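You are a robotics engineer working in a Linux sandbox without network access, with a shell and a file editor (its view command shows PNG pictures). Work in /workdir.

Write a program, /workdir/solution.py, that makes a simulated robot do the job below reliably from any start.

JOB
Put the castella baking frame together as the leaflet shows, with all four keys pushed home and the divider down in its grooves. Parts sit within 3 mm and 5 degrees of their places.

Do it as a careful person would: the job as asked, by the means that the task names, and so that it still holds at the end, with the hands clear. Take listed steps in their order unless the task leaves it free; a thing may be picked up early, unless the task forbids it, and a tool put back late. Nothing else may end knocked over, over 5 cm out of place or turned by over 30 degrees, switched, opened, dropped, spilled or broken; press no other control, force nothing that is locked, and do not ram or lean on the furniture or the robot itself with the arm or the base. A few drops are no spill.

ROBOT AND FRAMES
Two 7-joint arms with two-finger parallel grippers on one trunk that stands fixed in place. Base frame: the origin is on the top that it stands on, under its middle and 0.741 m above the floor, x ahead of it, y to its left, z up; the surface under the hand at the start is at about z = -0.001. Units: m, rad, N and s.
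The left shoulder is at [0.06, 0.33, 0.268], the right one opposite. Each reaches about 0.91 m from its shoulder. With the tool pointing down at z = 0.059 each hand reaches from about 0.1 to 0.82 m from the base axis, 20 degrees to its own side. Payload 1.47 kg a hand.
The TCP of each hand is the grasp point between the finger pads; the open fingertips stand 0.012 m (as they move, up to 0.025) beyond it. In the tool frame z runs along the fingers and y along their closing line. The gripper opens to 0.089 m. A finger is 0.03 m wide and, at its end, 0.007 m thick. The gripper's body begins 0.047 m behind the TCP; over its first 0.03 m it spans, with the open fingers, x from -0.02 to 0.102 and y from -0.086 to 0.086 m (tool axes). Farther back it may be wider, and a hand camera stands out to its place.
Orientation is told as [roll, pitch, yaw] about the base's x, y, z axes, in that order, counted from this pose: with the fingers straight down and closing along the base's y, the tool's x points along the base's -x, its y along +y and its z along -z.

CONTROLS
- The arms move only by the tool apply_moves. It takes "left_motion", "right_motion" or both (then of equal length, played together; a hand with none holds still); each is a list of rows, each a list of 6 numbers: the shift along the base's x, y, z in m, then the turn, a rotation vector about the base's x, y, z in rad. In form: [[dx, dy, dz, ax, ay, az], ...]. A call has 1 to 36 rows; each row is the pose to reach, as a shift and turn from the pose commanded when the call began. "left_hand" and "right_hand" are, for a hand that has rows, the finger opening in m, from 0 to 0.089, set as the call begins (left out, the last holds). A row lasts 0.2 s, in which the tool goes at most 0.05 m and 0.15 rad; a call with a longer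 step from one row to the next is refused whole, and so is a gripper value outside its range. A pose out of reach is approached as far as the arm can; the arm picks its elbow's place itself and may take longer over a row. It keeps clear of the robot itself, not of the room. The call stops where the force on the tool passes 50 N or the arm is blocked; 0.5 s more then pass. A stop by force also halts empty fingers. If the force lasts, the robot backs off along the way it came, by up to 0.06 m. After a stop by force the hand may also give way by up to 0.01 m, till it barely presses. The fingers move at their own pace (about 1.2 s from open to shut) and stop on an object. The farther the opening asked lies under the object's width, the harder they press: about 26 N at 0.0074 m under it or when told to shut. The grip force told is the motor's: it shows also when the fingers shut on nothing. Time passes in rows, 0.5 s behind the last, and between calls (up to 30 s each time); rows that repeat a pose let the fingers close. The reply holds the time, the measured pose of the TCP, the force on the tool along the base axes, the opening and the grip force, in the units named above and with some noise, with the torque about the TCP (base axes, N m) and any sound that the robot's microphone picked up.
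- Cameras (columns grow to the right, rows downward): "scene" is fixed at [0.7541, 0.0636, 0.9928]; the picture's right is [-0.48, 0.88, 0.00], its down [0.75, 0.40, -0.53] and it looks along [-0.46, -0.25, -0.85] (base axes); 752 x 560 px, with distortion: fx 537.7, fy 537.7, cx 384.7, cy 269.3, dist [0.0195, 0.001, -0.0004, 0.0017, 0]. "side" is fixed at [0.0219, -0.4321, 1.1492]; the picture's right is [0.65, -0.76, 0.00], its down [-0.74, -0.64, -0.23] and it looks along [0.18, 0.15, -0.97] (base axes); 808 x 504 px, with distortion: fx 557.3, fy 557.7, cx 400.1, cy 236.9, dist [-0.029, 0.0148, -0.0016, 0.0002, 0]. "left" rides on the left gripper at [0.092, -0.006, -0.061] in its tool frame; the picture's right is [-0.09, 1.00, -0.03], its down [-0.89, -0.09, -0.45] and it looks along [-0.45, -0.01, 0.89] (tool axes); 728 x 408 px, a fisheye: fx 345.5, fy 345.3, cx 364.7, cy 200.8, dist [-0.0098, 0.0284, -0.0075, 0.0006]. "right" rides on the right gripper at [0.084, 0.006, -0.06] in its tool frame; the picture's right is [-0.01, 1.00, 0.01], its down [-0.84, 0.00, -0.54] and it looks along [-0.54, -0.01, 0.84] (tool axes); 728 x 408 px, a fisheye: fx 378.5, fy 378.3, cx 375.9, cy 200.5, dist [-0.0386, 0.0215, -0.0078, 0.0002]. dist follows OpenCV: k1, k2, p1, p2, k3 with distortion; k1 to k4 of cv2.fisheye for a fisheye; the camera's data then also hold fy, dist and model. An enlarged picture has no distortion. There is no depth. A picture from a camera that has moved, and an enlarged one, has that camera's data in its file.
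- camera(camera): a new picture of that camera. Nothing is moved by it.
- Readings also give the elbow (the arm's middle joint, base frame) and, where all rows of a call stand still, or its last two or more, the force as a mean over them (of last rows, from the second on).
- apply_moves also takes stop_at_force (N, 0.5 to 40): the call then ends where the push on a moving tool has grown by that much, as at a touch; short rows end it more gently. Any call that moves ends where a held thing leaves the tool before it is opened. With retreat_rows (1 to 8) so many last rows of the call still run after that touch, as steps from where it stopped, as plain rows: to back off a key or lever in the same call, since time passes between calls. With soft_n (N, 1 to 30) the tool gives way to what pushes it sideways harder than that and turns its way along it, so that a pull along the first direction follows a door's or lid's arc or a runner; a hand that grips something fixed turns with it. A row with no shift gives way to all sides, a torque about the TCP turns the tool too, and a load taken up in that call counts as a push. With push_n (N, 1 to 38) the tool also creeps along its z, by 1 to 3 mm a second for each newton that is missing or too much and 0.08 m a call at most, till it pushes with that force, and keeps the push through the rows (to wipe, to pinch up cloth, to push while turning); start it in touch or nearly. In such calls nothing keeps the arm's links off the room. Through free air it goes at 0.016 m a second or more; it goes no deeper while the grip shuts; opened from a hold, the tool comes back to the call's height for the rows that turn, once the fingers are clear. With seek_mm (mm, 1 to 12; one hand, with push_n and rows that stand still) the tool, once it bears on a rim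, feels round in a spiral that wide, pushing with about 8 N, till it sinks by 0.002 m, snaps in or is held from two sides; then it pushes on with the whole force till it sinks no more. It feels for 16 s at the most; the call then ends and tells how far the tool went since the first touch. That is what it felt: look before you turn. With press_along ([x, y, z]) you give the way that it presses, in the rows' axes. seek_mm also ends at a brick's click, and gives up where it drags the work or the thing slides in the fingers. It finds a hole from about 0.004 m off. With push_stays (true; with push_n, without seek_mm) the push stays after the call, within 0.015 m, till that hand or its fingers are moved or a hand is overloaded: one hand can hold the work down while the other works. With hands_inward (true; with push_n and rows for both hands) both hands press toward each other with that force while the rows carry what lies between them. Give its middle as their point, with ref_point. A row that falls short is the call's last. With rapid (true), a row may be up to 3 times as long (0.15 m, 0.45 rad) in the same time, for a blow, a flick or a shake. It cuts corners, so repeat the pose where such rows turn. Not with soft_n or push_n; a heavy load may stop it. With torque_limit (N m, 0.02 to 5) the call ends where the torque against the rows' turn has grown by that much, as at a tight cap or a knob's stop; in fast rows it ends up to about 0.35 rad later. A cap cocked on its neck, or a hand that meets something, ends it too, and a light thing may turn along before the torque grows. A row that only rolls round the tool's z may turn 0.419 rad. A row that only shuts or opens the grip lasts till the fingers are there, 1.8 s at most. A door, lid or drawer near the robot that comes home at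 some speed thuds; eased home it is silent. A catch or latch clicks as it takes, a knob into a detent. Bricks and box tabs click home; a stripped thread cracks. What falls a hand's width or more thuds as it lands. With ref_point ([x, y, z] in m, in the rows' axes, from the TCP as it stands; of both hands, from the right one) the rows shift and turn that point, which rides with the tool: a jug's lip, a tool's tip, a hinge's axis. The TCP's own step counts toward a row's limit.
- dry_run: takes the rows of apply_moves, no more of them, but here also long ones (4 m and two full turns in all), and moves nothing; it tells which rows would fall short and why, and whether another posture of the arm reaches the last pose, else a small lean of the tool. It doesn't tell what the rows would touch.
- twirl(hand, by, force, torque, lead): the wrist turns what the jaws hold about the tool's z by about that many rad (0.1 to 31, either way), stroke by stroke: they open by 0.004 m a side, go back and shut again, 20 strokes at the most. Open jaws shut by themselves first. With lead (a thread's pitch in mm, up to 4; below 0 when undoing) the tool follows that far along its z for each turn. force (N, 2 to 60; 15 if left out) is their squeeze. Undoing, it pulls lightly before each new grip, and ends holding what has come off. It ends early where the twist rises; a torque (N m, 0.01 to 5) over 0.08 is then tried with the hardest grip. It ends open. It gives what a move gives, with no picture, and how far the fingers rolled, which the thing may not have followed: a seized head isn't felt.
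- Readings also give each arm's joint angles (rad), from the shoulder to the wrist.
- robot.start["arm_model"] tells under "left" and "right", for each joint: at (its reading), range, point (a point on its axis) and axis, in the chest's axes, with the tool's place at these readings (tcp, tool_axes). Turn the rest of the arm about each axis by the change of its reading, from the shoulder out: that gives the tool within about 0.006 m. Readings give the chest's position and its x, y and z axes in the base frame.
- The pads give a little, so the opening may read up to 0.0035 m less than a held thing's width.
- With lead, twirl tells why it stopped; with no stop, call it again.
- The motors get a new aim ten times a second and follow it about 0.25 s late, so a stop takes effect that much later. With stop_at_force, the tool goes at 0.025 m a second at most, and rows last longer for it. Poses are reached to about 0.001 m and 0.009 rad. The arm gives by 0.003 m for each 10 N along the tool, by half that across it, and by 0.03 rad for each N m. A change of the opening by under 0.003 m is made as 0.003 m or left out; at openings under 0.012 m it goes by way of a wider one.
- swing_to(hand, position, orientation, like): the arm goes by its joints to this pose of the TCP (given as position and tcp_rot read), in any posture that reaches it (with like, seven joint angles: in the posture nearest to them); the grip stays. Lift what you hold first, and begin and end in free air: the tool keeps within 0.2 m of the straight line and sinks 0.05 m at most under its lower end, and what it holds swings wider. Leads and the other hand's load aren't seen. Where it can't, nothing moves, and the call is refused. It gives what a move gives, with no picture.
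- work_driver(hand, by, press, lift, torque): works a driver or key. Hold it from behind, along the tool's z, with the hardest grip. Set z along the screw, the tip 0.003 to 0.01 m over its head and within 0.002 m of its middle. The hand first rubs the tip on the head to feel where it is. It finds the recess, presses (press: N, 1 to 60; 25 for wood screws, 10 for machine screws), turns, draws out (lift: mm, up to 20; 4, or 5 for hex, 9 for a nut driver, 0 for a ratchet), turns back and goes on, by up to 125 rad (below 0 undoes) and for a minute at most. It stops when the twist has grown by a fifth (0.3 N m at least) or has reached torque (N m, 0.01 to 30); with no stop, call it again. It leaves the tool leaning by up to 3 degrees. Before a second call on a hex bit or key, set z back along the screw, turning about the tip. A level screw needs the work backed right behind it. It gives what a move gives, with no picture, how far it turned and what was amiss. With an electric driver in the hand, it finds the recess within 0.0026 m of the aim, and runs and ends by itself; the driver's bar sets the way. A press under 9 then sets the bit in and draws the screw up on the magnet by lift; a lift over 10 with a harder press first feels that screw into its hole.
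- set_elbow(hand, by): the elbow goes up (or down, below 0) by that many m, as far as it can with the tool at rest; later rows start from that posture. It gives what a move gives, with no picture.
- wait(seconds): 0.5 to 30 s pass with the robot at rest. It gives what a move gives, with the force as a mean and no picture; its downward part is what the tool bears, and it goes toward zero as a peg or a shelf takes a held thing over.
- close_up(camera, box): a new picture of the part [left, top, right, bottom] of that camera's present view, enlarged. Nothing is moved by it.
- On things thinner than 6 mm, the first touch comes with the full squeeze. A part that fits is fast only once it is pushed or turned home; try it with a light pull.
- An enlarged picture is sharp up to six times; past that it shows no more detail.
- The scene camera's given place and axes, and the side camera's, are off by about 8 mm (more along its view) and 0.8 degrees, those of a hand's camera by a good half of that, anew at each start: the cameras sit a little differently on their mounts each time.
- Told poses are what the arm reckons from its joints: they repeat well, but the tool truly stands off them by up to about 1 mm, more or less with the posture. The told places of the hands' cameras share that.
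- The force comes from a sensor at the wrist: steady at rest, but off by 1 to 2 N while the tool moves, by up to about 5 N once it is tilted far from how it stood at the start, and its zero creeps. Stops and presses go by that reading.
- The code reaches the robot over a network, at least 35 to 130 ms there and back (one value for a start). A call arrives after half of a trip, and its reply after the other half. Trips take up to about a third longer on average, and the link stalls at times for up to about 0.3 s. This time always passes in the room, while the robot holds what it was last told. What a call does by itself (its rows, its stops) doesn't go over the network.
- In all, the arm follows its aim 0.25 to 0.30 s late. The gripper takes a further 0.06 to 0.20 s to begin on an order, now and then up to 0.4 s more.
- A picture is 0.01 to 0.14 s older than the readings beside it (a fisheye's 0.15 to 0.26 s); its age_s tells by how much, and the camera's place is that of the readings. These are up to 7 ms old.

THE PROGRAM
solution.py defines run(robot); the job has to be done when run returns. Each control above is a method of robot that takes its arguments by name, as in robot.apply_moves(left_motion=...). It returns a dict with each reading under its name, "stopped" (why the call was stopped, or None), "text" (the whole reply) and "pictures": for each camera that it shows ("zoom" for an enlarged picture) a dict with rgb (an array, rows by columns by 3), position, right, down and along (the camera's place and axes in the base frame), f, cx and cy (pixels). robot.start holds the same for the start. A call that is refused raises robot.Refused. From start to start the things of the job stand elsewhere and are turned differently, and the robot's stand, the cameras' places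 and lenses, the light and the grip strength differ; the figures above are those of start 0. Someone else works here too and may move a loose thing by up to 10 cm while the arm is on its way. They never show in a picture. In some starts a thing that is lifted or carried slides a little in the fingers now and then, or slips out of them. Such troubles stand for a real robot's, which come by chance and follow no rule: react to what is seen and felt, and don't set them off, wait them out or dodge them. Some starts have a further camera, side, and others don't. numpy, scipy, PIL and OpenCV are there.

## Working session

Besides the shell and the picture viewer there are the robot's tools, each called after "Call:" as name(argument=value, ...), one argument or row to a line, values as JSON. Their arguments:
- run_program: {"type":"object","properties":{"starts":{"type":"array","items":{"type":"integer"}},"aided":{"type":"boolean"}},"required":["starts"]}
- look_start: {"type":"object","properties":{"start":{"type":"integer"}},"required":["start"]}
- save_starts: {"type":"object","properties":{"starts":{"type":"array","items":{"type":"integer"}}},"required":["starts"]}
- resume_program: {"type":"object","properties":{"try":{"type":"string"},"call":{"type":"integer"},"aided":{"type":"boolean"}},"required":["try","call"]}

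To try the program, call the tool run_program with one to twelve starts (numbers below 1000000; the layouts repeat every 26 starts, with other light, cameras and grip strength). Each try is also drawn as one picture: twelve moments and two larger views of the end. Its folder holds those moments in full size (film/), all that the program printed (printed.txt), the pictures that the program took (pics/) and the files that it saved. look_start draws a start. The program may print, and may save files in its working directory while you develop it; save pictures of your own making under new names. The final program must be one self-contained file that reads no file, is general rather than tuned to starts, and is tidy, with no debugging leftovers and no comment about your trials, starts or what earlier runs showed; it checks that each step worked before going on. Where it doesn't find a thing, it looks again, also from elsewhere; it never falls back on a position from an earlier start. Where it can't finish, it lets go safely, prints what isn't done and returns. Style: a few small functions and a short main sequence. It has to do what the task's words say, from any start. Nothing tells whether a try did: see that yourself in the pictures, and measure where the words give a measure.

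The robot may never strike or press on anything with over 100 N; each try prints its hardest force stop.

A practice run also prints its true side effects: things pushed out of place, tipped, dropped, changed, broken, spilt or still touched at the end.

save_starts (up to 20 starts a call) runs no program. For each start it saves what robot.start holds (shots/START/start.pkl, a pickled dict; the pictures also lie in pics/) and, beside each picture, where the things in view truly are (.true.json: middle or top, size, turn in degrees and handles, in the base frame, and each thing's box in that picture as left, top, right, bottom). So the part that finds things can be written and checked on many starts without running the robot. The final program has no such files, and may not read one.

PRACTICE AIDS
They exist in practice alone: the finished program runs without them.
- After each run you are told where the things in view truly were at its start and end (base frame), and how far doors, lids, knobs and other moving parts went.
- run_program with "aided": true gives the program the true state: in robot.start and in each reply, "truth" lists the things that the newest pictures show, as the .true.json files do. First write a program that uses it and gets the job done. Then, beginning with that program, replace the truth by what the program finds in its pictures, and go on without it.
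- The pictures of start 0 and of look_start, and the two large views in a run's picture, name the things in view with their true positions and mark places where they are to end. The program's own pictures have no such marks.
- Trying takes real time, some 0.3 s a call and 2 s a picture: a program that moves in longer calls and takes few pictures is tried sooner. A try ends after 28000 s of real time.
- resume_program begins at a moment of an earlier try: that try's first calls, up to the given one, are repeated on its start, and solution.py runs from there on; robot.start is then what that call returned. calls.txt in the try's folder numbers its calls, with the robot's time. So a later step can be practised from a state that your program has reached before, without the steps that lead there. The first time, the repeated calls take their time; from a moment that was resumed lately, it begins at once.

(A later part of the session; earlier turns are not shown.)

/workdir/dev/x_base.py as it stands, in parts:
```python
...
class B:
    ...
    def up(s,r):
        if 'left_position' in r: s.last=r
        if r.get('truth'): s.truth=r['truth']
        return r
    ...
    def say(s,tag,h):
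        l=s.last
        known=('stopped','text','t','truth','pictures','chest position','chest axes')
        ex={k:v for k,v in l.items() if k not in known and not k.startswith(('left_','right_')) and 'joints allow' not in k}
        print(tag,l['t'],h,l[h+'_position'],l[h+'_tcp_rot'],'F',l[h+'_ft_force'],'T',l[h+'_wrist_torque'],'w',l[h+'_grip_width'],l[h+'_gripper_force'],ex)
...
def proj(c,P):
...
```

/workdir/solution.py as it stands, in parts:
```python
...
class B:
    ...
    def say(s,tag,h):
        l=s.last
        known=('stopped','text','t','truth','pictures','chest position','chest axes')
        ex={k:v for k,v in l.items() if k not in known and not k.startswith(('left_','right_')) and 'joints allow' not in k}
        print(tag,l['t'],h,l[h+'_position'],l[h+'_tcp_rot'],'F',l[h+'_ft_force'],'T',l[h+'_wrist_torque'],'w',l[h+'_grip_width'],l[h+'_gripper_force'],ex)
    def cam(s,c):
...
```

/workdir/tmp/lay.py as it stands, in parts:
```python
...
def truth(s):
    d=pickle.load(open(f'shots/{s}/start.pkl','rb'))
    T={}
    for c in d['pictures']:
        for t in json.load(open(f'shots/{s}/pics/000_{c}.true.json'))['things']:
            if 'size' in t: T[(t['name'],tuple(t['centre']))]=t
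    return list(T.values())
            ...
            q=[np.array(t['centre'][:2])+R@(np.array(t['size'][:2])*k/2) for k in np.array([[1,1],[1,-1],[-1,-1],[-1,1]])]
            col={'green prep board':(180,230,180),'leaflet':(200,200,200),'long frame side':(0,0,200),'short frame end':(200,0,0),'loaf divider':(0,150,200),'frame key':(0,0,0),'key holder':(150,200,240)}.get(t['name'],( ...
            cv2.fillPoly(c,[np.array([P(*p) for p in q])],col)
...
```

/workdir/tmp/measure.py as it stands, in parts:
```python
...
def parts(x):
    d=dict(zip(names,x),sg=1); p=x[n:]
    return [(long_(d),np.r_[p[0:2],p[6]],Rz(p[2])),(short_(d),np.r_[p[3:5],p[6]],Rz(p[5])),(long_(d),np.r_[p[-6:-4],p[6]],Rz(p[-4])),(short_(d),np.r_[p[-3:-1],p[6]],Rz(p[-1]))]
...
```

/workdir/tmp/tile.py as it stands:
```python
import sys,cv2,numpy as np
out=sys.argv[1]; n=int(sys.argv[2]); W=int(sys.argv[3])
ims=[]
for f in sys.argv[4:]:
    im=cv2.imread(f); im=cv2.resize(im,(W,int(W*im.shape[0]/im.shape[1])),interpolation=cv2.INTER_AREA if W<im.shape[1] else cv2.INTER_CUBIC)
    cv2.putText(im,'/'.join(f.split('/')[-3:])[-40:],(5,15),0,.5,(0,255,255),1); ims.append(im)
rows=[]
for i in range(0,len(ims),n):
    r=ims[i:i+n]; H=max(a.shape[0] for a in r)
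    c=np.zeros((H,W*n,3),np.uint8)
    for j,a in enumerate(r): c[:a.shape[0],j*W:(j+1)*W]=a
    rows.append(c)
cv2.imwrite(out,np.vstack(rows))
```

```bash
cd /workdir; cd $(ls -d runs/* | tail -1); head -n 18 printed.txt | cut -c1-180;  python3 /workdir/tmp/tile.py /workdir/tmp/a.jpg 3 600 $(ls pics/*zoom.png | tail -6)
```

```text
STOP stopped in row 10 (right hand): the held thing left the tool; the commanded pose is now the measured one
key 176.8 right [0.4284, -0.0496, 0.1477] [0.002, -0.002, -1.569] F [-0.5, -0.4, 2.6] T [-0.1, 0.01, 0.0] w 0.0135 28.3 {}
key 178.2 right [0.4294, -0.0484, 0.1468] [0.005, -0.002, -1.569] F [-1.7, -1.4, 12.3] T [-0.3, 0.1, -0.01] w 0.0135 28.3 {}
key 180.0 right [0.4293, -0.0485, 0.1365] [0.005, -0.002, -1.569] F [-1.3, -0.5, 10.3] T [-0.34, 0.03, -0.03] w 0.0135 27.4 {}
key 181.4 right [0.4296, -0.0486, 0.1307] [0.007, -0.002, -1.569] F [-0.9, -1.0, 10.9] T [-0.33, 0.03, 0.0] w 0.0135 28.3 {}
key 182.8 right [0.4299, -0.048, 0.1273] [0.007, -0.002, -1.569] F [-0.4, -1.1, 11.6] T [-0.32, 0.07, 0.0] w 0.0135 28.4 {}
key 184.0 right [0.4299, -0.0468, 0.1269] [0.007, 0.003, -1.569] F [-2.3, -0.6, 17.4] T [-0.27, 0.18, -0.02] w 0.0135 27.7 {}
key 185.2 right [0.4301, -0.0464, 0.1268] [0.005, 0.005, -1.569] F [-4.3, -0.6, 19.5] T [-0.24, 0.19, -0.06] w 0.0135 27.9 {}
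key 186.4 right [0.4303, -0.0458, 0.1268] [0.005, 0.007, -1.569] F [-4.3, -0.3, 22.3] T [-0.21, 0.2, -0.07] w 0.0135 28.2 {}
key 187.6 right [0.4303, -0.0446, 0.1264] [0.005, 0.01, -1.571] F [-5.2, 0.3, 25.4] T [-0.16, 0.27, -0.1] w 0.0135 28.0 {}
pull 189.6 right [0.4281, -0.0489, 0.1207] [0.0, 0.0, -1.569] F [-0.1, 0.4, -0.1] T [-0.06, -0.02, 0.0] w 0.0135 28.1 {}
[]
```

View /workdir/tmp/a.jpg

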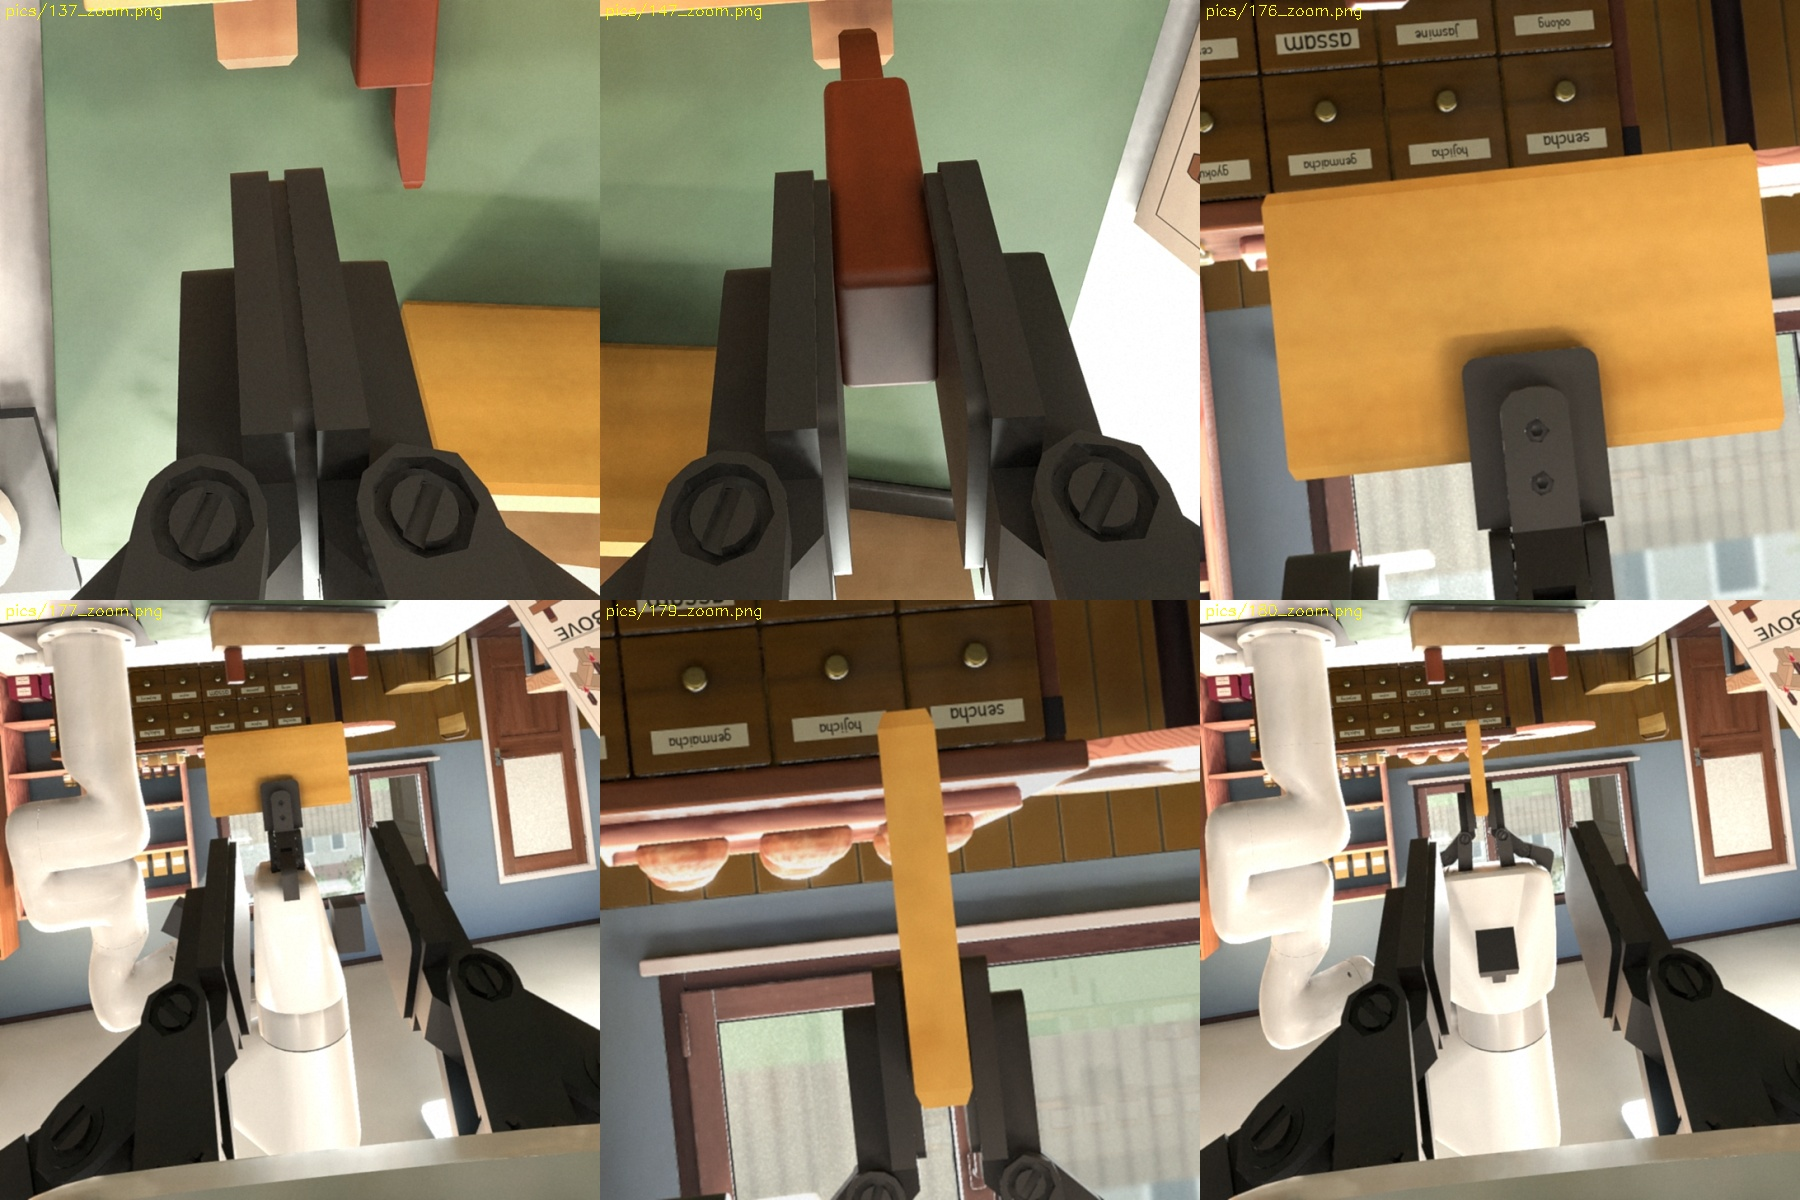

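```bash
cd /workdir; cat > dev/p1_geometry.py <<'E'
"""Puts the castella baking frame together: a side, both ends, the other side, four keys, the divider.

Parts are found by fitting their edges to the pictures, which also calibrates the cameras.
Every move is checked beforehand against a box model of the arms and the bench, and every
step is checked afterwards by looking.
"""
import itertools

import cv2
import numpy as np
from scipy.spatial.transform import Rotation

X, Y, Z = np.eye(3)
NIL = np.zeros(3)
MM = 0.001
inv, norm = np.linalg.inv, np.linalg.norm


class Setback(Exception):
    """A step did not go as planned, so it has to be planned again from what is seen now."""


# ---------------------------------------------------------------- poses and boxes

def unit(v):
    return v / (norm(v, axis=-1, keepdims=True) + 1e-12)


def dot(a, b):
    return (a * b).sum(-1)


def pose(at=NIL, turn=NIL):
    """4 x 4 poses from places and rotation vectors."""
    at, turn = np.broadcast_arrays(np.asarray(at, float), np.asarray(turn, float))
    axes = Rotation.from_rotvec(turn.reshape(-1, 3).copy()).as_matrix().reshape(at.shape + (3,))
    return framed(at, *np.moveaxis(axes, -1, 0))


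def framed(at, x, y, z):
    """4 x 4 poses from places and axes."""
    top = np.stack(np.broadcast_arrays(x, y, z, at), -1)
    return np.concatenate([top, np.broadcast_to([0, 0, 0, 1.0], top.shape[:-2] + (1, 4))], -2)


def place(T):
    return T[..., :3, 3]


def axis(T, k):
    return T[..., :3, k]


def apply(T, points):
    return points @ T[..., :3, :3].swapaxes(-1, -2) + place(T)[..., None, :]


def moved(T, shift=NIL, turn=NIL):
    """T shifted, and turned about its own origin, in base axes."""
    result = pose(shift, turn) @ T
    result[..., :3, 3] = place(T) + shift
    return result


def change(a, b):
    """The shift and turn that take pose a to the poses b."""
    turn = Rotation.from_matrix(b[..., :3, :3] @ a[..., :3, :3].swapaxes(-1, -2)).as_rotvec()
    return np.concatenate([place(b) - place(a), turn], -1)


def boxes(*spans):
    """Boxes (three axes, middle, half sizes) from spans x0, x1, y0, y1, z0, z1 in mm."""
    spans = np.reshape(spans, (-1, 3, 2)) * MM
    axes = np.broadcast_to(np.eye(3), (len(spans), 3, 3))
    return np.concatenate([axes, spans.mean(2)[:, None], np.ptp(spans, axis=2)[:, None] / 2], 1)


def placed(T, solid, scale=1.0):
    """The boxes of a solid at each of the poses T."""
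    result = (solid * np.c_[[1, 1, 1, scale, scale]]) @ T[..., None, :3, :3].swapaxes(-1, -2)
    result[..., 3, :] += place(T)[..., None, :]
    result[..., 4, :] = solid[:, 4] * scale
    return result


def grown(solid, margin):
    return solid + np.c_[[0, 0, 0, 0, margin]]


def separation(a, b):
    """How far apart boxes are, pair by pair, along their best separating axis."""
    crossed = np.cross(a[:, :3, None], b[:, None, :3]).reshape(-1, 9, 3)
    crossed = np.where(norm(crossed, axis=2, keepdims=True) > 0.01, unit(crossed), Z)
    ways = np.concatenate([a[:, :3], b[:, :3], crossed], 1)
    spread = sum(abs(ways @ c[:, :3].swapaxes(1, 2)) @ c[:, 4, :, None] for c in (a, b))
    return (abs(ways @ (a[:, 3] - b[:, 3])[..., None]) - spread).max(axis=(1, 2))


def gap(solids, others, enough=0.03):
    """The clearance, up to `enough`, between each of the solids and the other boxes."""
    own = solids.reshape(-1, 5, 3)
    reach, other_reach = ((abs(c[:, :3]) * c[:, 4, :, None]).sum(1) for c in (own, others))
    near = abs(own[:, None, 3] - others[:, 3]) - reach[:, None] - other_reach < enough
    i, j = np.nonzero(near.all(2))
    result = np.full(len(own), float(enough))
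    np.minimum.at(result, i, separation(own[i], others[j]))
    return result.reshape(solids.shape[:-2]).min(-1)


def first_hit(eye, rays, solid):
    """How far each ray from the eye goes before it enters one of the boxes."""
    start = dot(solid[:, :3], (eye - solid[:, 3])[:, None]).astype(np.float32)
    half = (solid[:, 4] - 0.02 * MM).astype(np.float32)
    enter, leave = -np.inf, np.inf
    for k in range(3):
        pace = (1 / (rays @ solid[:, k].T + 1e-9)).astype(np.float32)
        middle, span = -start[:, k] * pace, half[:, k] * abs(pace)
        enter, leave = np.maximum(enter, middle - span), np.minimum(leave, middle + span)
    return np.where((enter < leave) & (enter > 0), enter, np.inf).min(1, initial=np.inf)


# ---------------------------------------------------------------- the parts' shapes

def ring(points):
    return list(zip(points, points[1:] + points[:1]))


def loft(*rings):
    """The edges of a solid that runs through these rings of points."""
    rails = [edge for a, b in zip(rings, rings[1:]) for edge in zip(a, b)]
    return ring(rings[0]) + ring(rings[-1]) + rails


def level_ring(x0, x1, y, z):
    return [(x0, -y, z), (x1, -y, z), (x1, y, z), (x0, y, z)]


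def both_ends(edges):
    return edges + [[(-x, y, z) for x, y, z in edge] for edge in edges]


class Shape:
    """A part at its nominal size, given in mm: x runs along it, y through it and z up."""

    def __init__(self, name, edges, bulk, solid=None, alike=(), similar=(), spacing=7):
        self.name = name
        self.bulk = boxes(*bulk)                    # its outline; the first box is the one to grip
        self.solid = boxes(*(solid or bulk))        # with its holes
        self.half = (abs(self.bulk[:, 3]) + self.bulk[:, 4]).max(0)
        self.alike = pose(turn=np.pi * np.array([NIL, *alike]))         # half turns that change nothing
        self.similar = pose(turn=np.pi * np.array([NIL, *similar]))     # half turns that change little
        points, tangents = [], []
        for a, b in np.array(edges, float):
            count = max(2, round(norm(b - a) / spacing))
            points += [a + (b - a) * (k + 1) / (count + 1) for k in range(count)]
            tangents += [unit(b - a)] * count
        self.points, self.tangents = np.array(points) * MM, np.array(tangents)
        cloud = np.random.default_rng(0).uniform(-1, 1, (400, 3)) * self.half
        inside = (abs(cloud[:, None] - self.solid[:, 3]) < self.solid[:, 4] - MM).all(2).any(1)
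        self.inside = cloud[inside][:40]


def side_shape():
    outline = [(-133, -9), (133, -9), (133, 9), (5.6, 9), (5.6, 3.1), (-5.6, 3.1), (-5.6, 9), (-133, 9)]
    mortise = [(90.25, -15.8), (109.75, -15.8), (109.75, 15.8), (90.25, 15.8)]
    edges = loft(*([(x, y, z) for x, y in outline] for z in (-35, 35)))
    edges += both_ends(loft(*([(x, y, z) for x, z in mortise] for y in (-9, 9))))
    solid = [(-6, 6, -9, 3.1, -35, 35)]
    for s in (-1, 1):
        solid += [(5.6 * s, 90.25 * s, -9, 9, -35, 35), (109.75 * s, 133 * s, -9, 9, -35, 35),
                  (90 * s, 110 * s, -9, 9, 15.8, 35), (90 * s, 110 * s, -9, 9, -35, -15.8)]
    return Shape("long side", edges, [(-133, 133, -9, 9, -35, 35)], solid, alike=[Y], similar=[Z])


def end_shape():
    def section(x, y, z):
        return [(x, -y, -z), (x, y, -z), (x, y, z), (x, -y, z)]

    edges = loft(section(99.5, 9, 15.2), section(103.5, 7, 13.2))[4:]
    for s in (-1, 1):
        edges += ring(level_ring(72.4, 84, 4.35, 15.2 * s)) + [[(55, -9, 35 * s), (55, 9, 35 * s)]]
        for y in (-9, 9):
            steps = [(0, y, 35 * s), (55, y, 35 * s), (55, y, 15.2 * s), (99.5, y, 15.2 * s)]
            edges += list(zip(steps, steps[1:]))
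    body = (-55, 55, -9, 9, -35, 35)
    solid = [body] + [(-99.5 - 2 * c, 99.5 + 2 * c, c - 9, 9 - c, c - 15.2, 15.2 - c) for c in (0, 1, 2)]
    return Shape("short end", both_ends(edges), [body, (-103.5, 103.5, -9, 9, -15.2, 15.2)], solid,
                 alike=[X, Y, Z], spacing=5)


def divider_shape():
    rings = [level_ring(c - 60.8, 60.8 - c, 5 - c, z) for c, z in ((1.2, -35), (0, -32), (0, 32), (1.2, 35))]
    solid = [(-60.8, 60.8, -5, 5, -32, 32), (-59.6, 59.6, -3.8, 3.8, -35, 35)]
    return Shape("divider", loft(*rings[1:3]) + ring(rings[0]) + ring(rings[3]), [(-60.8, 60.8, -5, 5, -35, 35)],
                 solid, alike=[X, Y, Z], spacing=6)


def key_shape():
    """The shank is flush with the head on the -x side, which goes against the frame."""
    head, shank = (-10.7, 10.7, -6.7, 6.7, -2.4, 42.6), (-11, -1, -4, 4, -42.9, -2.4)
    edges = loft(level_ring(-10.7, 10.7, 6.7, -2.4), level_ring(-10.7, 10.7, 6.7, 42.6))
    edges += loft(level_ring(-11, -1, 4, -2.7), level_ring(-11, -1, 4, -18),
                  level_ring(-11, -4.1, 4, -38.5), level_ring(-10, -5, 2.85, -42.9))[4:]
    solid = [head, (-11, -1, -4, 4, -18, -2), (-11, -2.6, -4, 4, -28, -2), (-11, -4.1, -4, 4, -38.5, -2),
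             (-10, -5, -2.85, 2.85, -42.9, -2)]
    return Shape("key", edges, [head, shank], solid, similar=[Z], spacing=3.5)


def holder_shape():
    edges = loft(level_ring(-107, 107, 12, -18), level_ring(-107, 107, 12, 24))
    block = (-107, 107, -12, 12, -18, 24)
    return Shape("key holder", edges, [block, (-125, 125, -31, 31, -24, -18)], [block], alike=[Z])


SIDE, END, DIVIDER, KEY, HOLDER = side_shape(), end_shape(), divider_shape(), key_shape(), holder_shape()
E
cat > tmp/col.py <<'E'
import sys,pickle,glob; sys.path[:0]=['dev','tmp']
from p1_geometry import *
from x_base import proj
from lay import truth
rng=np.random.default_rng(0)
W=np.full((700,1400,3),255,np.uint8)
def put(a,b,col,o): cv2.circle(W,(int(o+250+a*330),int(500-b*330)),2,col,-1)
for s in [int(p.split('/')[1]) for p in glob.glob('shots/*')]:
    d=pickle.load(open(f'shots/{s}/start.pkl','rb')); T=truth(s)
    for c,p in d['pictures'].items():
        im=cv2.GaussianBlur(p['rgb'].astype(np.float32),(0,0),1); H,Wd=im.shape[:2]; ref=None
        for t in sorted(T,key=lambda t:t['name'][0]!='g'):
            n=t['name'][:4]
            if n in('leaf','open'): continue
            F=pose(t['centre'],Z*np.radians(t['yaw'])); h=np.array(t['size'])/2
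            sets=[(np.c_[rng.uniform(-.3,.3,(60,2)),np.ones(60)]*h,n),(np.c_[rng.uniform(-.3,.3,(60,2)),np.ones(60)*.5]*h,n)]
            if n=='gree': sets=[(np.c_[rng.uniform(-.9,.9,(400,2)),np.ones(400)]*h,n),(np.c_[rng.uniform(-.9,.9,400),rng.uniform(-1.5,-1.2,400),np.ones(400)]*h,'tabl')]
            for P,n in sets:
                u=proj(p,apply(F,P)).astype(int); ok=(u>0).all(1)&(u<[Wd,H if c[0]=='s' else 280]).all(1)
                if ok.mean()<.4: continue
                v=np.log(np.median(im[u[ok,1],u[ok,0]],0)+8)
                if n=='gree': ref=v
                col={'gree':(0,160,0),'tabl':(120,120,120),'fram':(0,0,255),'key ':(255,0,255)}.get(n,(0,160,255))
                put(v[0]-v[1],v[1]-v[2],col,0)
                if ref is not None: v=v-ref; put(v[0]-v[1]-.15,v[1]-v[2]+.2,col,700)
for o in(0,700):
    for k in np.arange(-.4,1.3,.2):
        cv2.line(W,(int(o+250+k*330),0),(int(o+250+k*330),700),(200,200,200) if abs(k)>.01 else (0,0,0)); cv2.line(W,(0,int(500-k*330)),(1400,int(500-k*330)),(200,200,200) if abs(k)>.01 else (0,0,0))
cv2.imwrite('tmp/a.png',W[100:600,100:])
E
python3 tmp/col.py
```

```text
(no output)
```

View /workdir/tmp/a.png

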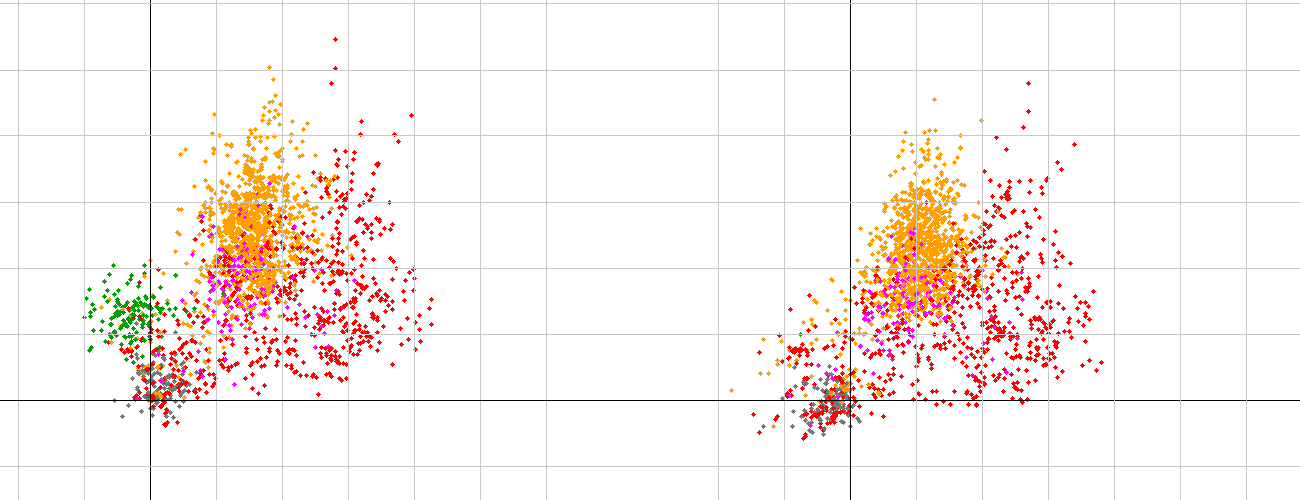

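```bash
cd /workdir; cat > dev/p2_views.py <<'E'
from p1_geometry import *


# ---------------------------------------------------------------- cameras and pictures

class Camera:
    """What has been learnt about one camera: how it sits off its told pose, and its colour cast."""

    def __init__(self, name):
        self.name, self.error, self.tint = name, np.zeros(6), None


class View:
    """One picture, with the boxes of the robot and of the parts as they stood when it was taken."""

    def __init__(self, camera, picture, screens):
        self.camera, self.lens, self.error = camera, picture, np.zeros(6)
        rough = framed(*(np.array(picture[k], float) for k in ("position", "right", "down", "along")))
        self.told = pose(place(rough), Rotation.from_matrix(rough[:3, :3]).as_rotvec())
        self.screens = screens
        self.focal = np.array([picture["f"], picture.get("fy", picture["f"])])
        self.middle = np.array([picture["cx"], picture["cy"]]) - 0.5
        self.rgb = cv2.GaussianBlur(picture["rgb"].astype(np.float32), (0, 0), 0.7)
        self.size = np.array(self.rgb.shape[1::-1])
        level = np.log(cv2.GaussianBlur(self.rgb, (0, 0), 0.8) + 8)
        self.chroma = level[..., :2] - level[..., 1:]
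        self.wood = None

    @property
    def T(self):
        error = self.camera.error + self.error
        return self.told @ pose(error[:3], error[3:])

    def radius(self, angle):
        """How far from the picture's middle a ray at this angle to the lens axis lands."""
        k = self.lens.get("dist", np.zeros(5))
        if self.lens.get("model") == "fisheye":
            return angle * np.polyval([k[3], k[2], k[1], k[0], 1], angle * angle)
        return np.tan(angle) * np.polyval([k[4], k[1], k[0], 1], np.tan(angle) ** 2)

    def project(self, points):
        """The pixels of these points, and which of them are in the picture."""
        T = self.T
        local = (points - place(T)) @ T[:3, :3]
        off = np.hypot(local[..., 0], local[..., 1]) + 1e-12
        angle = np.arctan2(off, local[..., 2])
        flat = local[..., :2] * (self.radius(np.minimum(angle, 1.1)) / off)[..., None]
        if self.lens.get("model") == "radial":
            skew = np.array(self.lens["dist"][3:1:-1])
            flat = flat * (1 + 2 * flat @ skew)[..., None] + skew * dot(flat, flat)[..., None]
        pixels = flat * self.focal + self.middle
        return pixels, (angle < 0.98) & (pixels > 1).all(-1) & (pixels < self.size - 2).all(-1)

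    def rays(self, step):
        """The direction of every step-th pixel."""
        pixels = np.dstack(np.meshgrid(*(np.arange(0, n, step) for n in self.size)))
        flat, angles = (pixels - self.middle) / self.focal, np.linspace(0, 1.1, 100)
        angle = np.interp(norm(flat, axis=2), self.radius(angles), angles)[..., None]
        return np.dstack([unit(flat) * np.sin(angle), np.cos(angle)]) @ self.T[:3, :3].T

    def sees(self, points, solid=boxes()):
        """Which of the points are in the picture and hidden neither by the robot nor by the solid."""
        seen, eye = self.project(points)[1], place(self.T)
        rays = points[seen] - eye
        seen[seen] = first_hit(eye, unit(rays), np.concatenate([self.screens, solid])) > norm(rays, axis=1) - MM
        return seen

    def mark_wood(self, board_points):
        """Rates each pixel from 0 to 1 as wood, by its colour against the board's."""
        chroma = sample(self.chroma, self.project(board_points[self.sees(board_points)])[0])
        if self.camera.tint is None and len(chroma) > len(board_points) / 5:
            self.camera.tint = np.median(chroma[chroma[:, 0] < np.percentile(chroma[:, 0], 30) + 0.08], 0)
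        tint = self.neutral() + [-0.1, 0.21] if self.camera.tint is None else self.camera.tint
        self.wood = np.clip(((self.chroma - tint) @ [1, 0.45] - 0.09) / 0.14, 0, 1).astype(np.float32)

    def neutral(self):
        pale = (norm(self.chroma - [0.03, 0.05], axis=2) < 0.2) & (self.rgb.max(2) < 250)
        blue = self.rgb[..., 2][pale]
        return np.median(self.chroma[pale][blue >= np.percentile(blue, 75)], 0) if pale.any() else np.zeros(2)

    def green(self):
        chroma = cv2.GaussianBlur(self.chroma, (0, 0), 1.5) - self.neutral()
        return (chroma @ [-2, 1] > 0.2) & (chroma[..., 0] < -0.02)


def sample(image, pixels):
    """The image's values at the nearest pixels."""
    column, row = np.moveaxis(np.rint(pixels).astype(int), -1, 0)
    return image[row.clip(0, image.shape[0] - 1), column.clip(0, image.shape[1] - 1)]


def find_board(views, level):
    """The pose of the green board's top, with x along it, and its half length and width."""
    cell = 0.005
    grid = np.dstack(np.broadcast_arrays(*np.meshgrid(np.arange(-0.2, 1.2, cell), np.arange(-1, 1, cell)), level))
    votes, looks = np.zeros((2,) + grid.shape[:2])
    for view in views:
        seen = view.sees(grid.reshape(-1, 3)).reshape(looks.shape)
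        looks += seen
        votes += seen & sample(view.green(), view.project(grid)[0])
    mask = cv2.morphologyEx((votes > looks / 3.5).astype(np.uint8), cv2.MORPH_OPEN, np.ones((5, 5)))
    count, labels = cv2.connectedComponents(cv2.dilate(mask, np.ones((13, 13))))
    if count < 2:
        raise Setback("the board is not in sight")
    cells = np.argwhere((labels == np.bincount(labels[mask > 0]).argmax()) & (mask > 0))
    points = grid[tuple(cells.T)]
    frames = pose(turn=Z * np.radians(np.arange(0, 180, 0.5))[:, None])
    spans = np.percentile(apply(inv(frames), points), [0.5, 99.5], axis=1)
    best = np.argmin(spans[1, :, 1] - spans[0, :, 1])
    return frames[best] @ pose(spans[:, best].mean(0)), np.ptp(spans[:, best, :2], axis=0) / 2 / 0.99
E
cat > tmp/tb.py <<'E'
import sys,pickle,glob,time; sys.path[:0]=['dev','tmp']
from p2_views import *
from lay import truth
for s in sorted(int(p.split('/')[1]) for p in glob.glob('shots/*')):
    d=pickle.load(open(f'shots/{s}/start.pkl','rb')); b=[t for t in truth(s) if t['name'][0]=='g'][0]
    o=[]
    for skip in ('','side'):
        V=[View(Camera(c),p,boxes()) for c,p in d['pictures'].items() if c!=skip]
        T,h=find_board(V,0.006); yaw=np.degrees(np.arctan2(T[1,0],T[0,0]))
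        o+=[(T[:2,:2].T@(place(T)[:2]-b['centre'][:2])*1000).round(),((2*h-b['size'][:2])*1000).round(),round((yaw-b['yaw']+90)%180-90,1)]
    print(s,*o)
E
time python3 tmp/tb.py
```

```text
0 [ 1. 18.] [12. 34.] 0.0 [-2. 18.] [17. 37.] 0.0
1 [-1.  9.] [17. 13.] 0.0 [-5.  8.] [10. 23.] -0.5
2 [0. 3.] [-3.  3.] 0.5 [1. 4.] [-9.  4.] 0.5
3 [-1.  4.] [14. 11.] 0.0 [ 3. -7.] [8. 4.] -0.5
4 [21.  1.] [59.  4.] 0.5 [35. -3.] [36. 11.] 0.0
5 [-1.  3.] [-4. 12.] 0.0 [7. 4.] [-23.  18.] 0.0
6 [-1.  2.] [1. 7.] 2.0 [ 2. -8.] [-0. 18.] 0.5
7 [8. 5.] [4. 9.] 0.5 [-4.  3.] [-20.   8.] 0.0
8 [ 6. -3.] [4. 4.] 0.0 [-41.  -1.] [-74.   9.] -0.5
9 [-4. -0.] [8. 6.] 0.0 [ 0. -1.] [0. 7.] 0.0
10 [-4. -5.] [-7.  0.] -1.0 [-13. -10.] [ 1. 21.] 0.5
11 [-0. -1.] [-9. 11.] -0.5 [-8. -2.] [-25.  14.] -0.5
12 [6. 0.] [31. 11.] 1.0 [6. 2.] [32. 14.] 0.5
13 [-68.  12.] [143.  73.] -6.5 [-68.  13.] [141.  70.] -6.5
14 [14.  6.] [-2.  8.] 0.0 [-8.  5.] [-2.  9.] 0.5
15 [-11.  -5.] [20. 18.] -0.5 [-10.  -9.] [17. 25.] 0.0
16 [-11.  -7.] [-1. 15.] 1.0 [ -1. -12.] [ 9. 25.] 1.0
17 [-3. -2.] [-9. 10.] 0.5 [18. -6.] [-11.  26.] 1.0
18 [13.  1.] [ 6. -3.] -1.0 [ 9. -8.] [13. -9.] 1.0
19 [3. 6.] [4. 7.] 0.5 [5. 1.] [ 4. 10.] 1.0
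20 [-7.  8.] [15.  8.] 0.5 [-8.  3.] [15. 11.] 0.0
21 [-12.   6.] [4. 7.] -1.0 [-14.   7.] [-4. 11.] -1.0
22 [-9.  2.] [2. 3.] 0.5 [-2. -3.] [-4. -6.] 1.0
23 [-12.   8.] [18.  6.] 0.5 [-13.   5.] [16. 13.] 0.5
24 [-1. -5.] [-9.  4.] -0.5 [-7. -5.] [-21.   9.] -0.5
25 [-2. 11.] [ 4. 25.] 0.5 [-2.  8.] [ 4. 31.] 0.5
26 [ 3. -2.] [8. 5.] 0.5 [ 2. -6.] [7. 4.] -0.5
27 [20.  2.] [72. 18.] 1.0 [19. 10.] [70. 36.] 0.0
28 [-43.   3.] [69.  9.] 0.0 [21.  5.] [-21.   7.] 0.0
53 [-16.  -4.] [18.  9.] 0.0 [-31.  -1.] [-12.  23.] 0.5
79 [-5.  1.] [6. 7.] 0.5 [-19.   1.] [-23.   9.] 0.0
1001 [6. 3.] [-6.  3.] 0.5 [ 9. -2.] [-19.  10.] 0.5
20020 [ 8. 11.] [13. 31.] 0.5 [8. 9.] [13. 35.] 0.5
300007 [10. -4.] [11.  4.] 0.5 [ 11. -12.] [9. 6.] 1.0
real	0m19.696s
user	0m33.492s
sys	0m1.405s
```

```bash
cd /workdir; cat > dev/p3_robot.py <<'E'
from p2_views import *


# ---------------------------------------------------------------- the robot and the bench

WIDEST = 0.089
ROW_SHIFT, ROW_TURN, MOST_ROWS = 0.03, 0.13, 36
PALM = boxes((-24, 24, -46, 46, -85, -47), (-38, 38, -48, 48, -205, -85), (20, 104, -22, 22, -115, -47),
             (-68, -30, -18, 18, -127, -81))
TRUNK = boxes((-110, 55, -65, 65, 0, 135), (-75, 25, -40, 40, 0, 1200))


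def fingertip(opening):
    """How far the fingertips stand beyond the TCP."""
    return np.sqrt(0.055 ** 2 - (opening / 2 - 0.009) ** 2) - 0.030


def fingers(opening):
    """The fingers' pads, backs and knuckles as boxes in the tool frame."""
    y, z = opening / 2 / MM, fingertip(opening) / MM
    return boxes(*((-x, x, s * (y + inner), s * (y + outer), z - root, z - tip) for s in (-1, 1)
                   for x, inner, outer, tip, root in ((15, 0, 6, 0, 43), (8, 0, 10.5, 5, 43),
                                                      (13, 0, 22, 42, 56), (13, 0, 42, 54, 80))))


class Dropped(Setback):
    """A part has left the fingers."""


class Part:
    def __init__(self, shape, T):
        self.shape, self.T = shape, T


class Hand:
    """One arm: its readings, a model of its posture and room, and its moves."""

    def __init__(self, cell, name):
        self.cell, self.name, self.load, self.hold = cell, name, None, None
        start = cell.reply
        model = start["arm_model"][name]
        chest = framed(np.array(start["chest position"]), *np.array(start["chest axes"]))
        self.shoulder, _, elbow, wrist, _, flange, tcp = apply(chest, np.array([*model["point"][1:], model["tcp"]]))
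        self.upper, self.fore = norm(elbow - self.shoulder), norm(wrist - elbow)
        self.length = dot(tcp - wrist, unit(tcp - flange))
        self.crank = norm(np.cross(tcp - wrist, unit(tcp - flange)))
        self.aim = self.T
        self.bracket = inv(self.T) @ View(None, start["pictures"][name], None).told

    def reading(self, what):
        return np.array(self.cell.reply[f"{self.name}_{what}"], float)

    @property
    def T(self):
        turn = Rotation.from_euler("xyz", self.reading("tcp_rot")).as_rotvec()
        return pose(self.reading("position"), turn) @ pose(turn=np.pi * Y)

    @property
    def opening(self):
        return float(self.reading("grip_width"))

    @property
    def other(self):
        return next(hand for hand in self.cell.hands if hand is not self)

    def posture(self, at, z):
        """Elbow, wrist and the direction of the wrist's crank, for a tool at `at` that points along z."""
        wrist = heel = at - self.length * z
        for _ in range(6):
            way = unit(wrist - self.shoulder)
            span = norm(wrist - self.shoulder, axis=-1, keepdims=True).clip(0.06, self.upper + self.fore - 1e-6)
            along = (self.upper ** 2 - self.fore ** 2 + span ** 2) / (2 * span)
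            elbow = self.shoulder + along * way + np.sqrt(self.upper ** 2 - along ** 2) * unit(Z - way * way[..., 2:])
            crank = unit(np.cross(np.cross(z, wrist - elbow), z))
            wrist = heel - self.crank * crank
        return elbow, wrist, crank

    def spin(self, T):
        """The last joint's angle at these tool poses."""
        crank = self.posture(place(T), axis(T, 2))[2]
        return np.arctan2(-dot(crank, axis(T, 1)), dot(crank, axis(T, 0)))

    def reaches(self, T):
        """Which tool poses the arm takes without being stretched, cramped or near a joint's limit."""
        elbow, wrist, _ = self.posture(place(T), axis(T, 2))
        out = wrist - self.shoulder
        bend = np.cross(unit(wrist - elbow), axis(T, 2))
        return ((norm(out, axis=-1) < self.upper + self.fore - 0.022) & (norm(out[..., :2], axis=-1) > 0.14)
                & (norm(bend, axis=-1) > 0.3) & (dot(unit(bend), unit(np.cross(Z, out))) > -0.2)
                & (dot(unit(wrist - elbow), axis(T, 2)) > -0.6) & (abs(self.spin(T)) < 2.85))

    def body(self, T, opening):
        """The boxes of fingers, gripper and arm at these tool poses."""
        elbow, wrist, crank = self.posture(place(T), axis(T, 2))
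        hinge = np.cross(axis(T, 2), crank)
        solids = [placed(T, np.concatenate([fingers(opening), PALM]))]
        for a, b, across, half in ((wrist, wrist + self.crank * crank, hinge, (0.045, 0.05, 0.05)),
                                   (elbow, wrist, np.cross(Z, wrist - self.shoulder), (0.04, 0.075, 0.055)),
                                   (self.shoulder, elbow, np.cross(Z, wrist - self.shoulder), (0.055, 0.09, 0.06))):
            x = unit(b - a)
            rows = x, unit(across), np.cross(x, unit(across)), (a + b) / 2, X * dot(b - a, x)[..., None] / 2 + half
            solids.append(np.stack(np.broadcast_arrays(*rows), -2)[..., None, :, :])
        return np.concatenate(solids, -3)

    def column(self):
        return placed(pose(self.shoulder), boxes((-65, 65, -65, 65, -270, -60)))

    def room(self, T, opening, skip=(), carried=None, alone=False):
        """The clearance at these tool poses; carried is a part and its pose in the tool frame."""
        cell = self.cell
        others = [cell.bulk(p for p in cell.parts if p not in skip), cell.furniture, TRUNK, self.other.column()]
        if not alone:
            others.append(self.other.body(self.other.T, self.other.opening))
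        others, body = np.concatenate(others), self.body(T, opening)
        body[..., 4:, 4, :] += 3 * MM
        room = np.minimum(gap(body, np.concatenate([others, cell.ground])), gap(body[..., :-3, :, :], self.column()))
        if carried:
            room = np.minimum(room, gap(placed(T @ carried[1], carried[0].shape.bulk, cell.scale), others))
        return room

    def sweep(self, a, b):
        """Tool poses from a to b that keep off the shoulder and within the last joint's range."""
        t = np.linspace(0, 1, 25)[:, None]
        at, z = place(a) + t * (place(b) - place(a)), unit(axis(a, 2) + t * (axis(b, 2) - axis(a, 2)))
        out = (at - self.shoulder) * [1, 1, 0]
        radius = norm(out, axis=1, keepdims=True)
        at += unit(out) * (min(radius[0, 0], radius[-1, 0], 0.3) - radius).clip(0)
        crank, spin = self.posture(at, z)[2], self.spin(a) + t * (self.spin(b) - self.spin(a))
        return framed(at, crank, np.cross(z, crank), z) @ pose(turn=spin * Z)

    def route(self, goal):
        """A clear way to the goal: up as far as needed, across and down."""
        ends = np.array([self.aim, goal])
        carried = (self.load, self.hold) if self.load else None

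        def room(poses):
            return self.room(poses, self.opening, [self.load], carried)

        slack = np.minimum(room(ends), 0) - MM
        for height in place(ends)[:, 2].min() + np.arange(0, 0.36, 0.02):
            tops = [moved(T, Z * max(0, height - T[2, 3])) for T in ends]
            up, down = (line(T, top, 0.01) for T, top in zip(ends, tops))
            across = self.sweep(*tops)
            if room(across).min() > (0.022 if carried else 0.009) and room(up).min() > slack[0] \
                    and room(down).min() > slack[1]:
                return [*up, *[up[-1]] * (len(up) > 2), *across, *[down[-1]] * (len(down) > 2), *down[::-1]]
        raise Setback(f"the {self.name} hand has no clear way")

    def travel(self, goal):
        """Takes the hand, and what it holds, through free air to the goal."""
        if norm(change(self.aim, goal)) > MM:
            stopped = self.follow(thinned(self.route(goal)))
            miss = change(self.T, goal)
            if stopped or norm(miss[:3]) > 0.004 or norm(miss[3:]) > 0.04:
                self.aim = self.T
                raise Setback(f"the {self.name} hand did not arrive ({stopped})")

    def glide(self, goal, step=0.015, **options):
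        """Goes straight to the goal; returns why it stopped early, if it did."""
        return self.follow(line(self.aim, goal, step)[1:], **options)

    def set_opening(self, opening):
        self.follow([self.aim], **{f"{self.name}_hand": float(np.clip(opening, 0, WIDEST))})

    def follow(self, poses, **options):
        for first in range(0, len(poses), MOST_ROWS):
            chunk = np.array(poses[first:first + MOST_ROWS])
            rows = {f"{self.name}_motion": change(self.aim, chunk).tolist()}
            self.cell.reply = self.cell.robot.apply_moves(**rows, **options)
            stopped = self.cell.reply["stopped"]
            self.aim = self.T if stopped else chunk[-1]
            self.track_load()
            if stopped:
                return stopped
        return None

    def track_load(self):
        if self.load:
            self.load.T = self.T @ self.hold
            if self.opening < 0.003:
                part, self.load = self.load, None
                self.cell.lose(part)
                raise Dropped(f"a {part.shape.name} slipped out of the {self.name} hand")

    def park(self):
        """Folds the arm away beside its own shoulder."""
        out = unit(X * 0.6 + Y * np.sign(self.shoulder[1]))
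        spin = np.clip(self.spin(self.aim), -2.7, 2.7)
        self.travel(framed(self.shoulder + 0.27 * out + 0.09 * Z, out, np.cross(out, Z), -Z) @ pose(turn=spin * Z))


def line(a, b, step):
    """Evenly spaced poses from a to b."""
    way = change(a, b)
    t = np.linspace(0, 1, 2 + int(max(norm(way[:3]) / step, norm(way[3:]) / ROW_TURN)))[:, None]
    return moved(a, t * way[:3], t * way[3:])


def thinned(poses):
    """Rows along the poses, as long as a row may be; a pose that comes three times is a corner to halt at."""
    rows, fine = [poses[0]], [T for a, b in zip(poses, poses[1:]) for T in line(a, b, ROW_SHIFT / 3)[1:]]
    for before, T, after in zip([poses[0]] + fine, fine, fine[1:]):
        way = change(rows[-1], after)
        if np.allclose(before, T) and np.allclose(T, after):
            rows += [T, T]
        elif norm(way[:3]) > ROW_SHIFT or norm(way[3:]) > ROW_TURN:
            rows.append(T)
    return rows[1:] + [poses[-1]] * 2


class Cell:
    """The robot and all that is known of the bench in front of it."""

    def __init__(self, robot):
        self.robot, self.reply = robot, robot.start
        self.hands = [Hand(self, "left"), Hand(self, "right")]
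        self.cameras = {name: Camera(name) for name in robot.start["pictures"]}
        self.parts, self.lost = [], []
        self.scale, self.level = 1.0, 0.006
        self.board, self.board_half = None, None
        self.furniture = boxes()

    @property
    def ground(self):
        x, y = self.board_half / MM
        return placed(moved(self.board, Z * (self.level - self.board[2, 3])),
                      boxes((-x, x, -y, y, -50, 0), (-3000, 3000, -3000, 3000, -500, -11.5)))

    def on_board(self, points, margin=0.0):
        return (abs(apply(inv(self.board), points)[..., :2]) < self.board_half - margin).all(-1)

    def bulk(self, parts):
        return np.concatenate([boxes()] + [placed(p.T, p.shape.bulk, self.scale) for p in parts])

    def solid(self, parts):
        return np.concatenate([boxes()] + [placed(p.T, p.shape.solid, self.scale) for p in parts])

    def of(self, shape):
        return [part for part in self.parts if part.shape is shape]

    def lose(self, part):
        self.parts.remove(part)
        self.lost.append(part)

    def view(self, name, picture):
        screens = [TRUNK]
        for hand in self.hands:
            own = hand.name == name
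            screens += [hand.column(), placed(hand.T, fingers(hand.opening)) if own else hand.body(hand.T, hand.opening)]
        view = View(self.cameras[name], picture, np.concatenate(screens))
        if self.board is not None:
            self.mark_wood(view)
        return view

    def mark_wood(self, view):
        spots = np.random.default_rng(0).uniform(-0.9, 0.9, (600, 3)) * np.r_[self.board_half, 0]
        view.mark_wood(apply(self.board, spots))

    def picture(self, name):
        return self.view(name, self.robot.camera(camera=name)["pictures"][name])


def viewpoint(hand, target, distance, dislike, lowest=0.0):
    """A free tool pose whose camera looks at the target; dislike rates tool and camera poses."""
    slants, headings, rolls, far = np.meshgrid(np.radians([0, 15, 30, 45, 60]), np.radians(np.arange(0, 360, 22.5)),
                                               np.radians(np.arange(0, 360, 22.5)), [1, 1.25, 1.6, 2.1])
    turns = [pose(turn=a.reshape(-1, 1) * k) for a, k in ((headings, Z), (np.pi + slants, Y), (rolls, Z))]
    eyes = pose(target) @ turns[0] @ turns[1] @ turns[2] @ pose(-Z * distance * far.reshape(-1, 1))
    tools = eyes @ inv(hand.bracket)
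    lean = np.arccos(-tools[:, 2, 2].clip(-1, 1))
    cost = dislike(tools, eyes) + 0.6 * lean + 1.5 * far.ravel()
    usable = np.flatnonzero(hand.reaches(tools) & (lean < 0.8) & (tools[:, 2, 3] > lowest))
    for batch in np.array_split(usable[np.argsort(cost[usable])], len(usable) // 40 + 1):
        free = batch[hand.room(tools[batch], hand.opening, [hand.load]) > 0.025] if len(batch) else []
        if len(free):
            return tools[free[0]]
    raise Setback(f"the {hand.name} camera finds no place to look from")


def scan(cell, hand, targets, distance, lowest):
    """Pictures of the targets, with the wrist turned further for each and from steep and slanted in turn."""
    views, spins = [], np.linspace(-2.4, 2.4, len(targets)) * (-1 if hand.spin(hand.aim) > 0 else 1)
    for target, spin, slant in zip(targets, spins, itertools.cycle((0.0, 0.7))):
        def dislike(tools, eyes):
            return abs(hand.spin(tools) - spin) + 1.5 * abs(np.arccos(-eyes[:, 2, 2].clip(-1, 1)) - slant)

        hand.travel(viewpoint(hand, target, distance, dislike, lowest))
        views.append(cell.picture(hand.name))
    return views
E
cat > dev/x4.py <<'E'
import pickle
def run(robot):
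    cell=Cell(robot); log=[]
    raw=cell.view
    def view(n,p):
        log.append((n,p,{k:v for k,v in cell.reply.items() if k not in('pictures','truth')}))
        for h in cell.hands:
            if h.name==n: print(n,place(h.T).round(2),(h.posture(place(h.T),axis(h.T,2))[0]-h.reading('elbow')).round(3),round(float(h.spin(h.T)),2),h.reading('joint angles').round(2))
        return raw(n,p)
    cell.view=view
    V=[cell.view(n,p) for n,p in robot.start['pictures'].items()]
    cell.board,cell.board_half=find_board(V,cell.level)
    try:
        cell.hands[1].park()
        for h in cell.hands:
            T=apply(cell.board,np.linspace(-.33,.33,5)[:,None]*X+Z*.04)
            scan(cell,h,T,.34,.31); h.park()
        for n in('scene','side'):
            if n in cell.cameras: cell.picture(n)
    finally:
        pickle.dump((robot.start,log),open('log.pkl','wb'))
E
cat > dev/build.sh <<'E'
#!/bin/bash
# usage: build.sh [extra files]  -> solution.py
cd /workdir; cat dev/p[0-9]_*.py "$@" | grep -v '^from p[0-9]_' > solution.py
E
chmod +x dev/build.sh; dev/build.sh dev/x4.py
```

```text
(no output)
```

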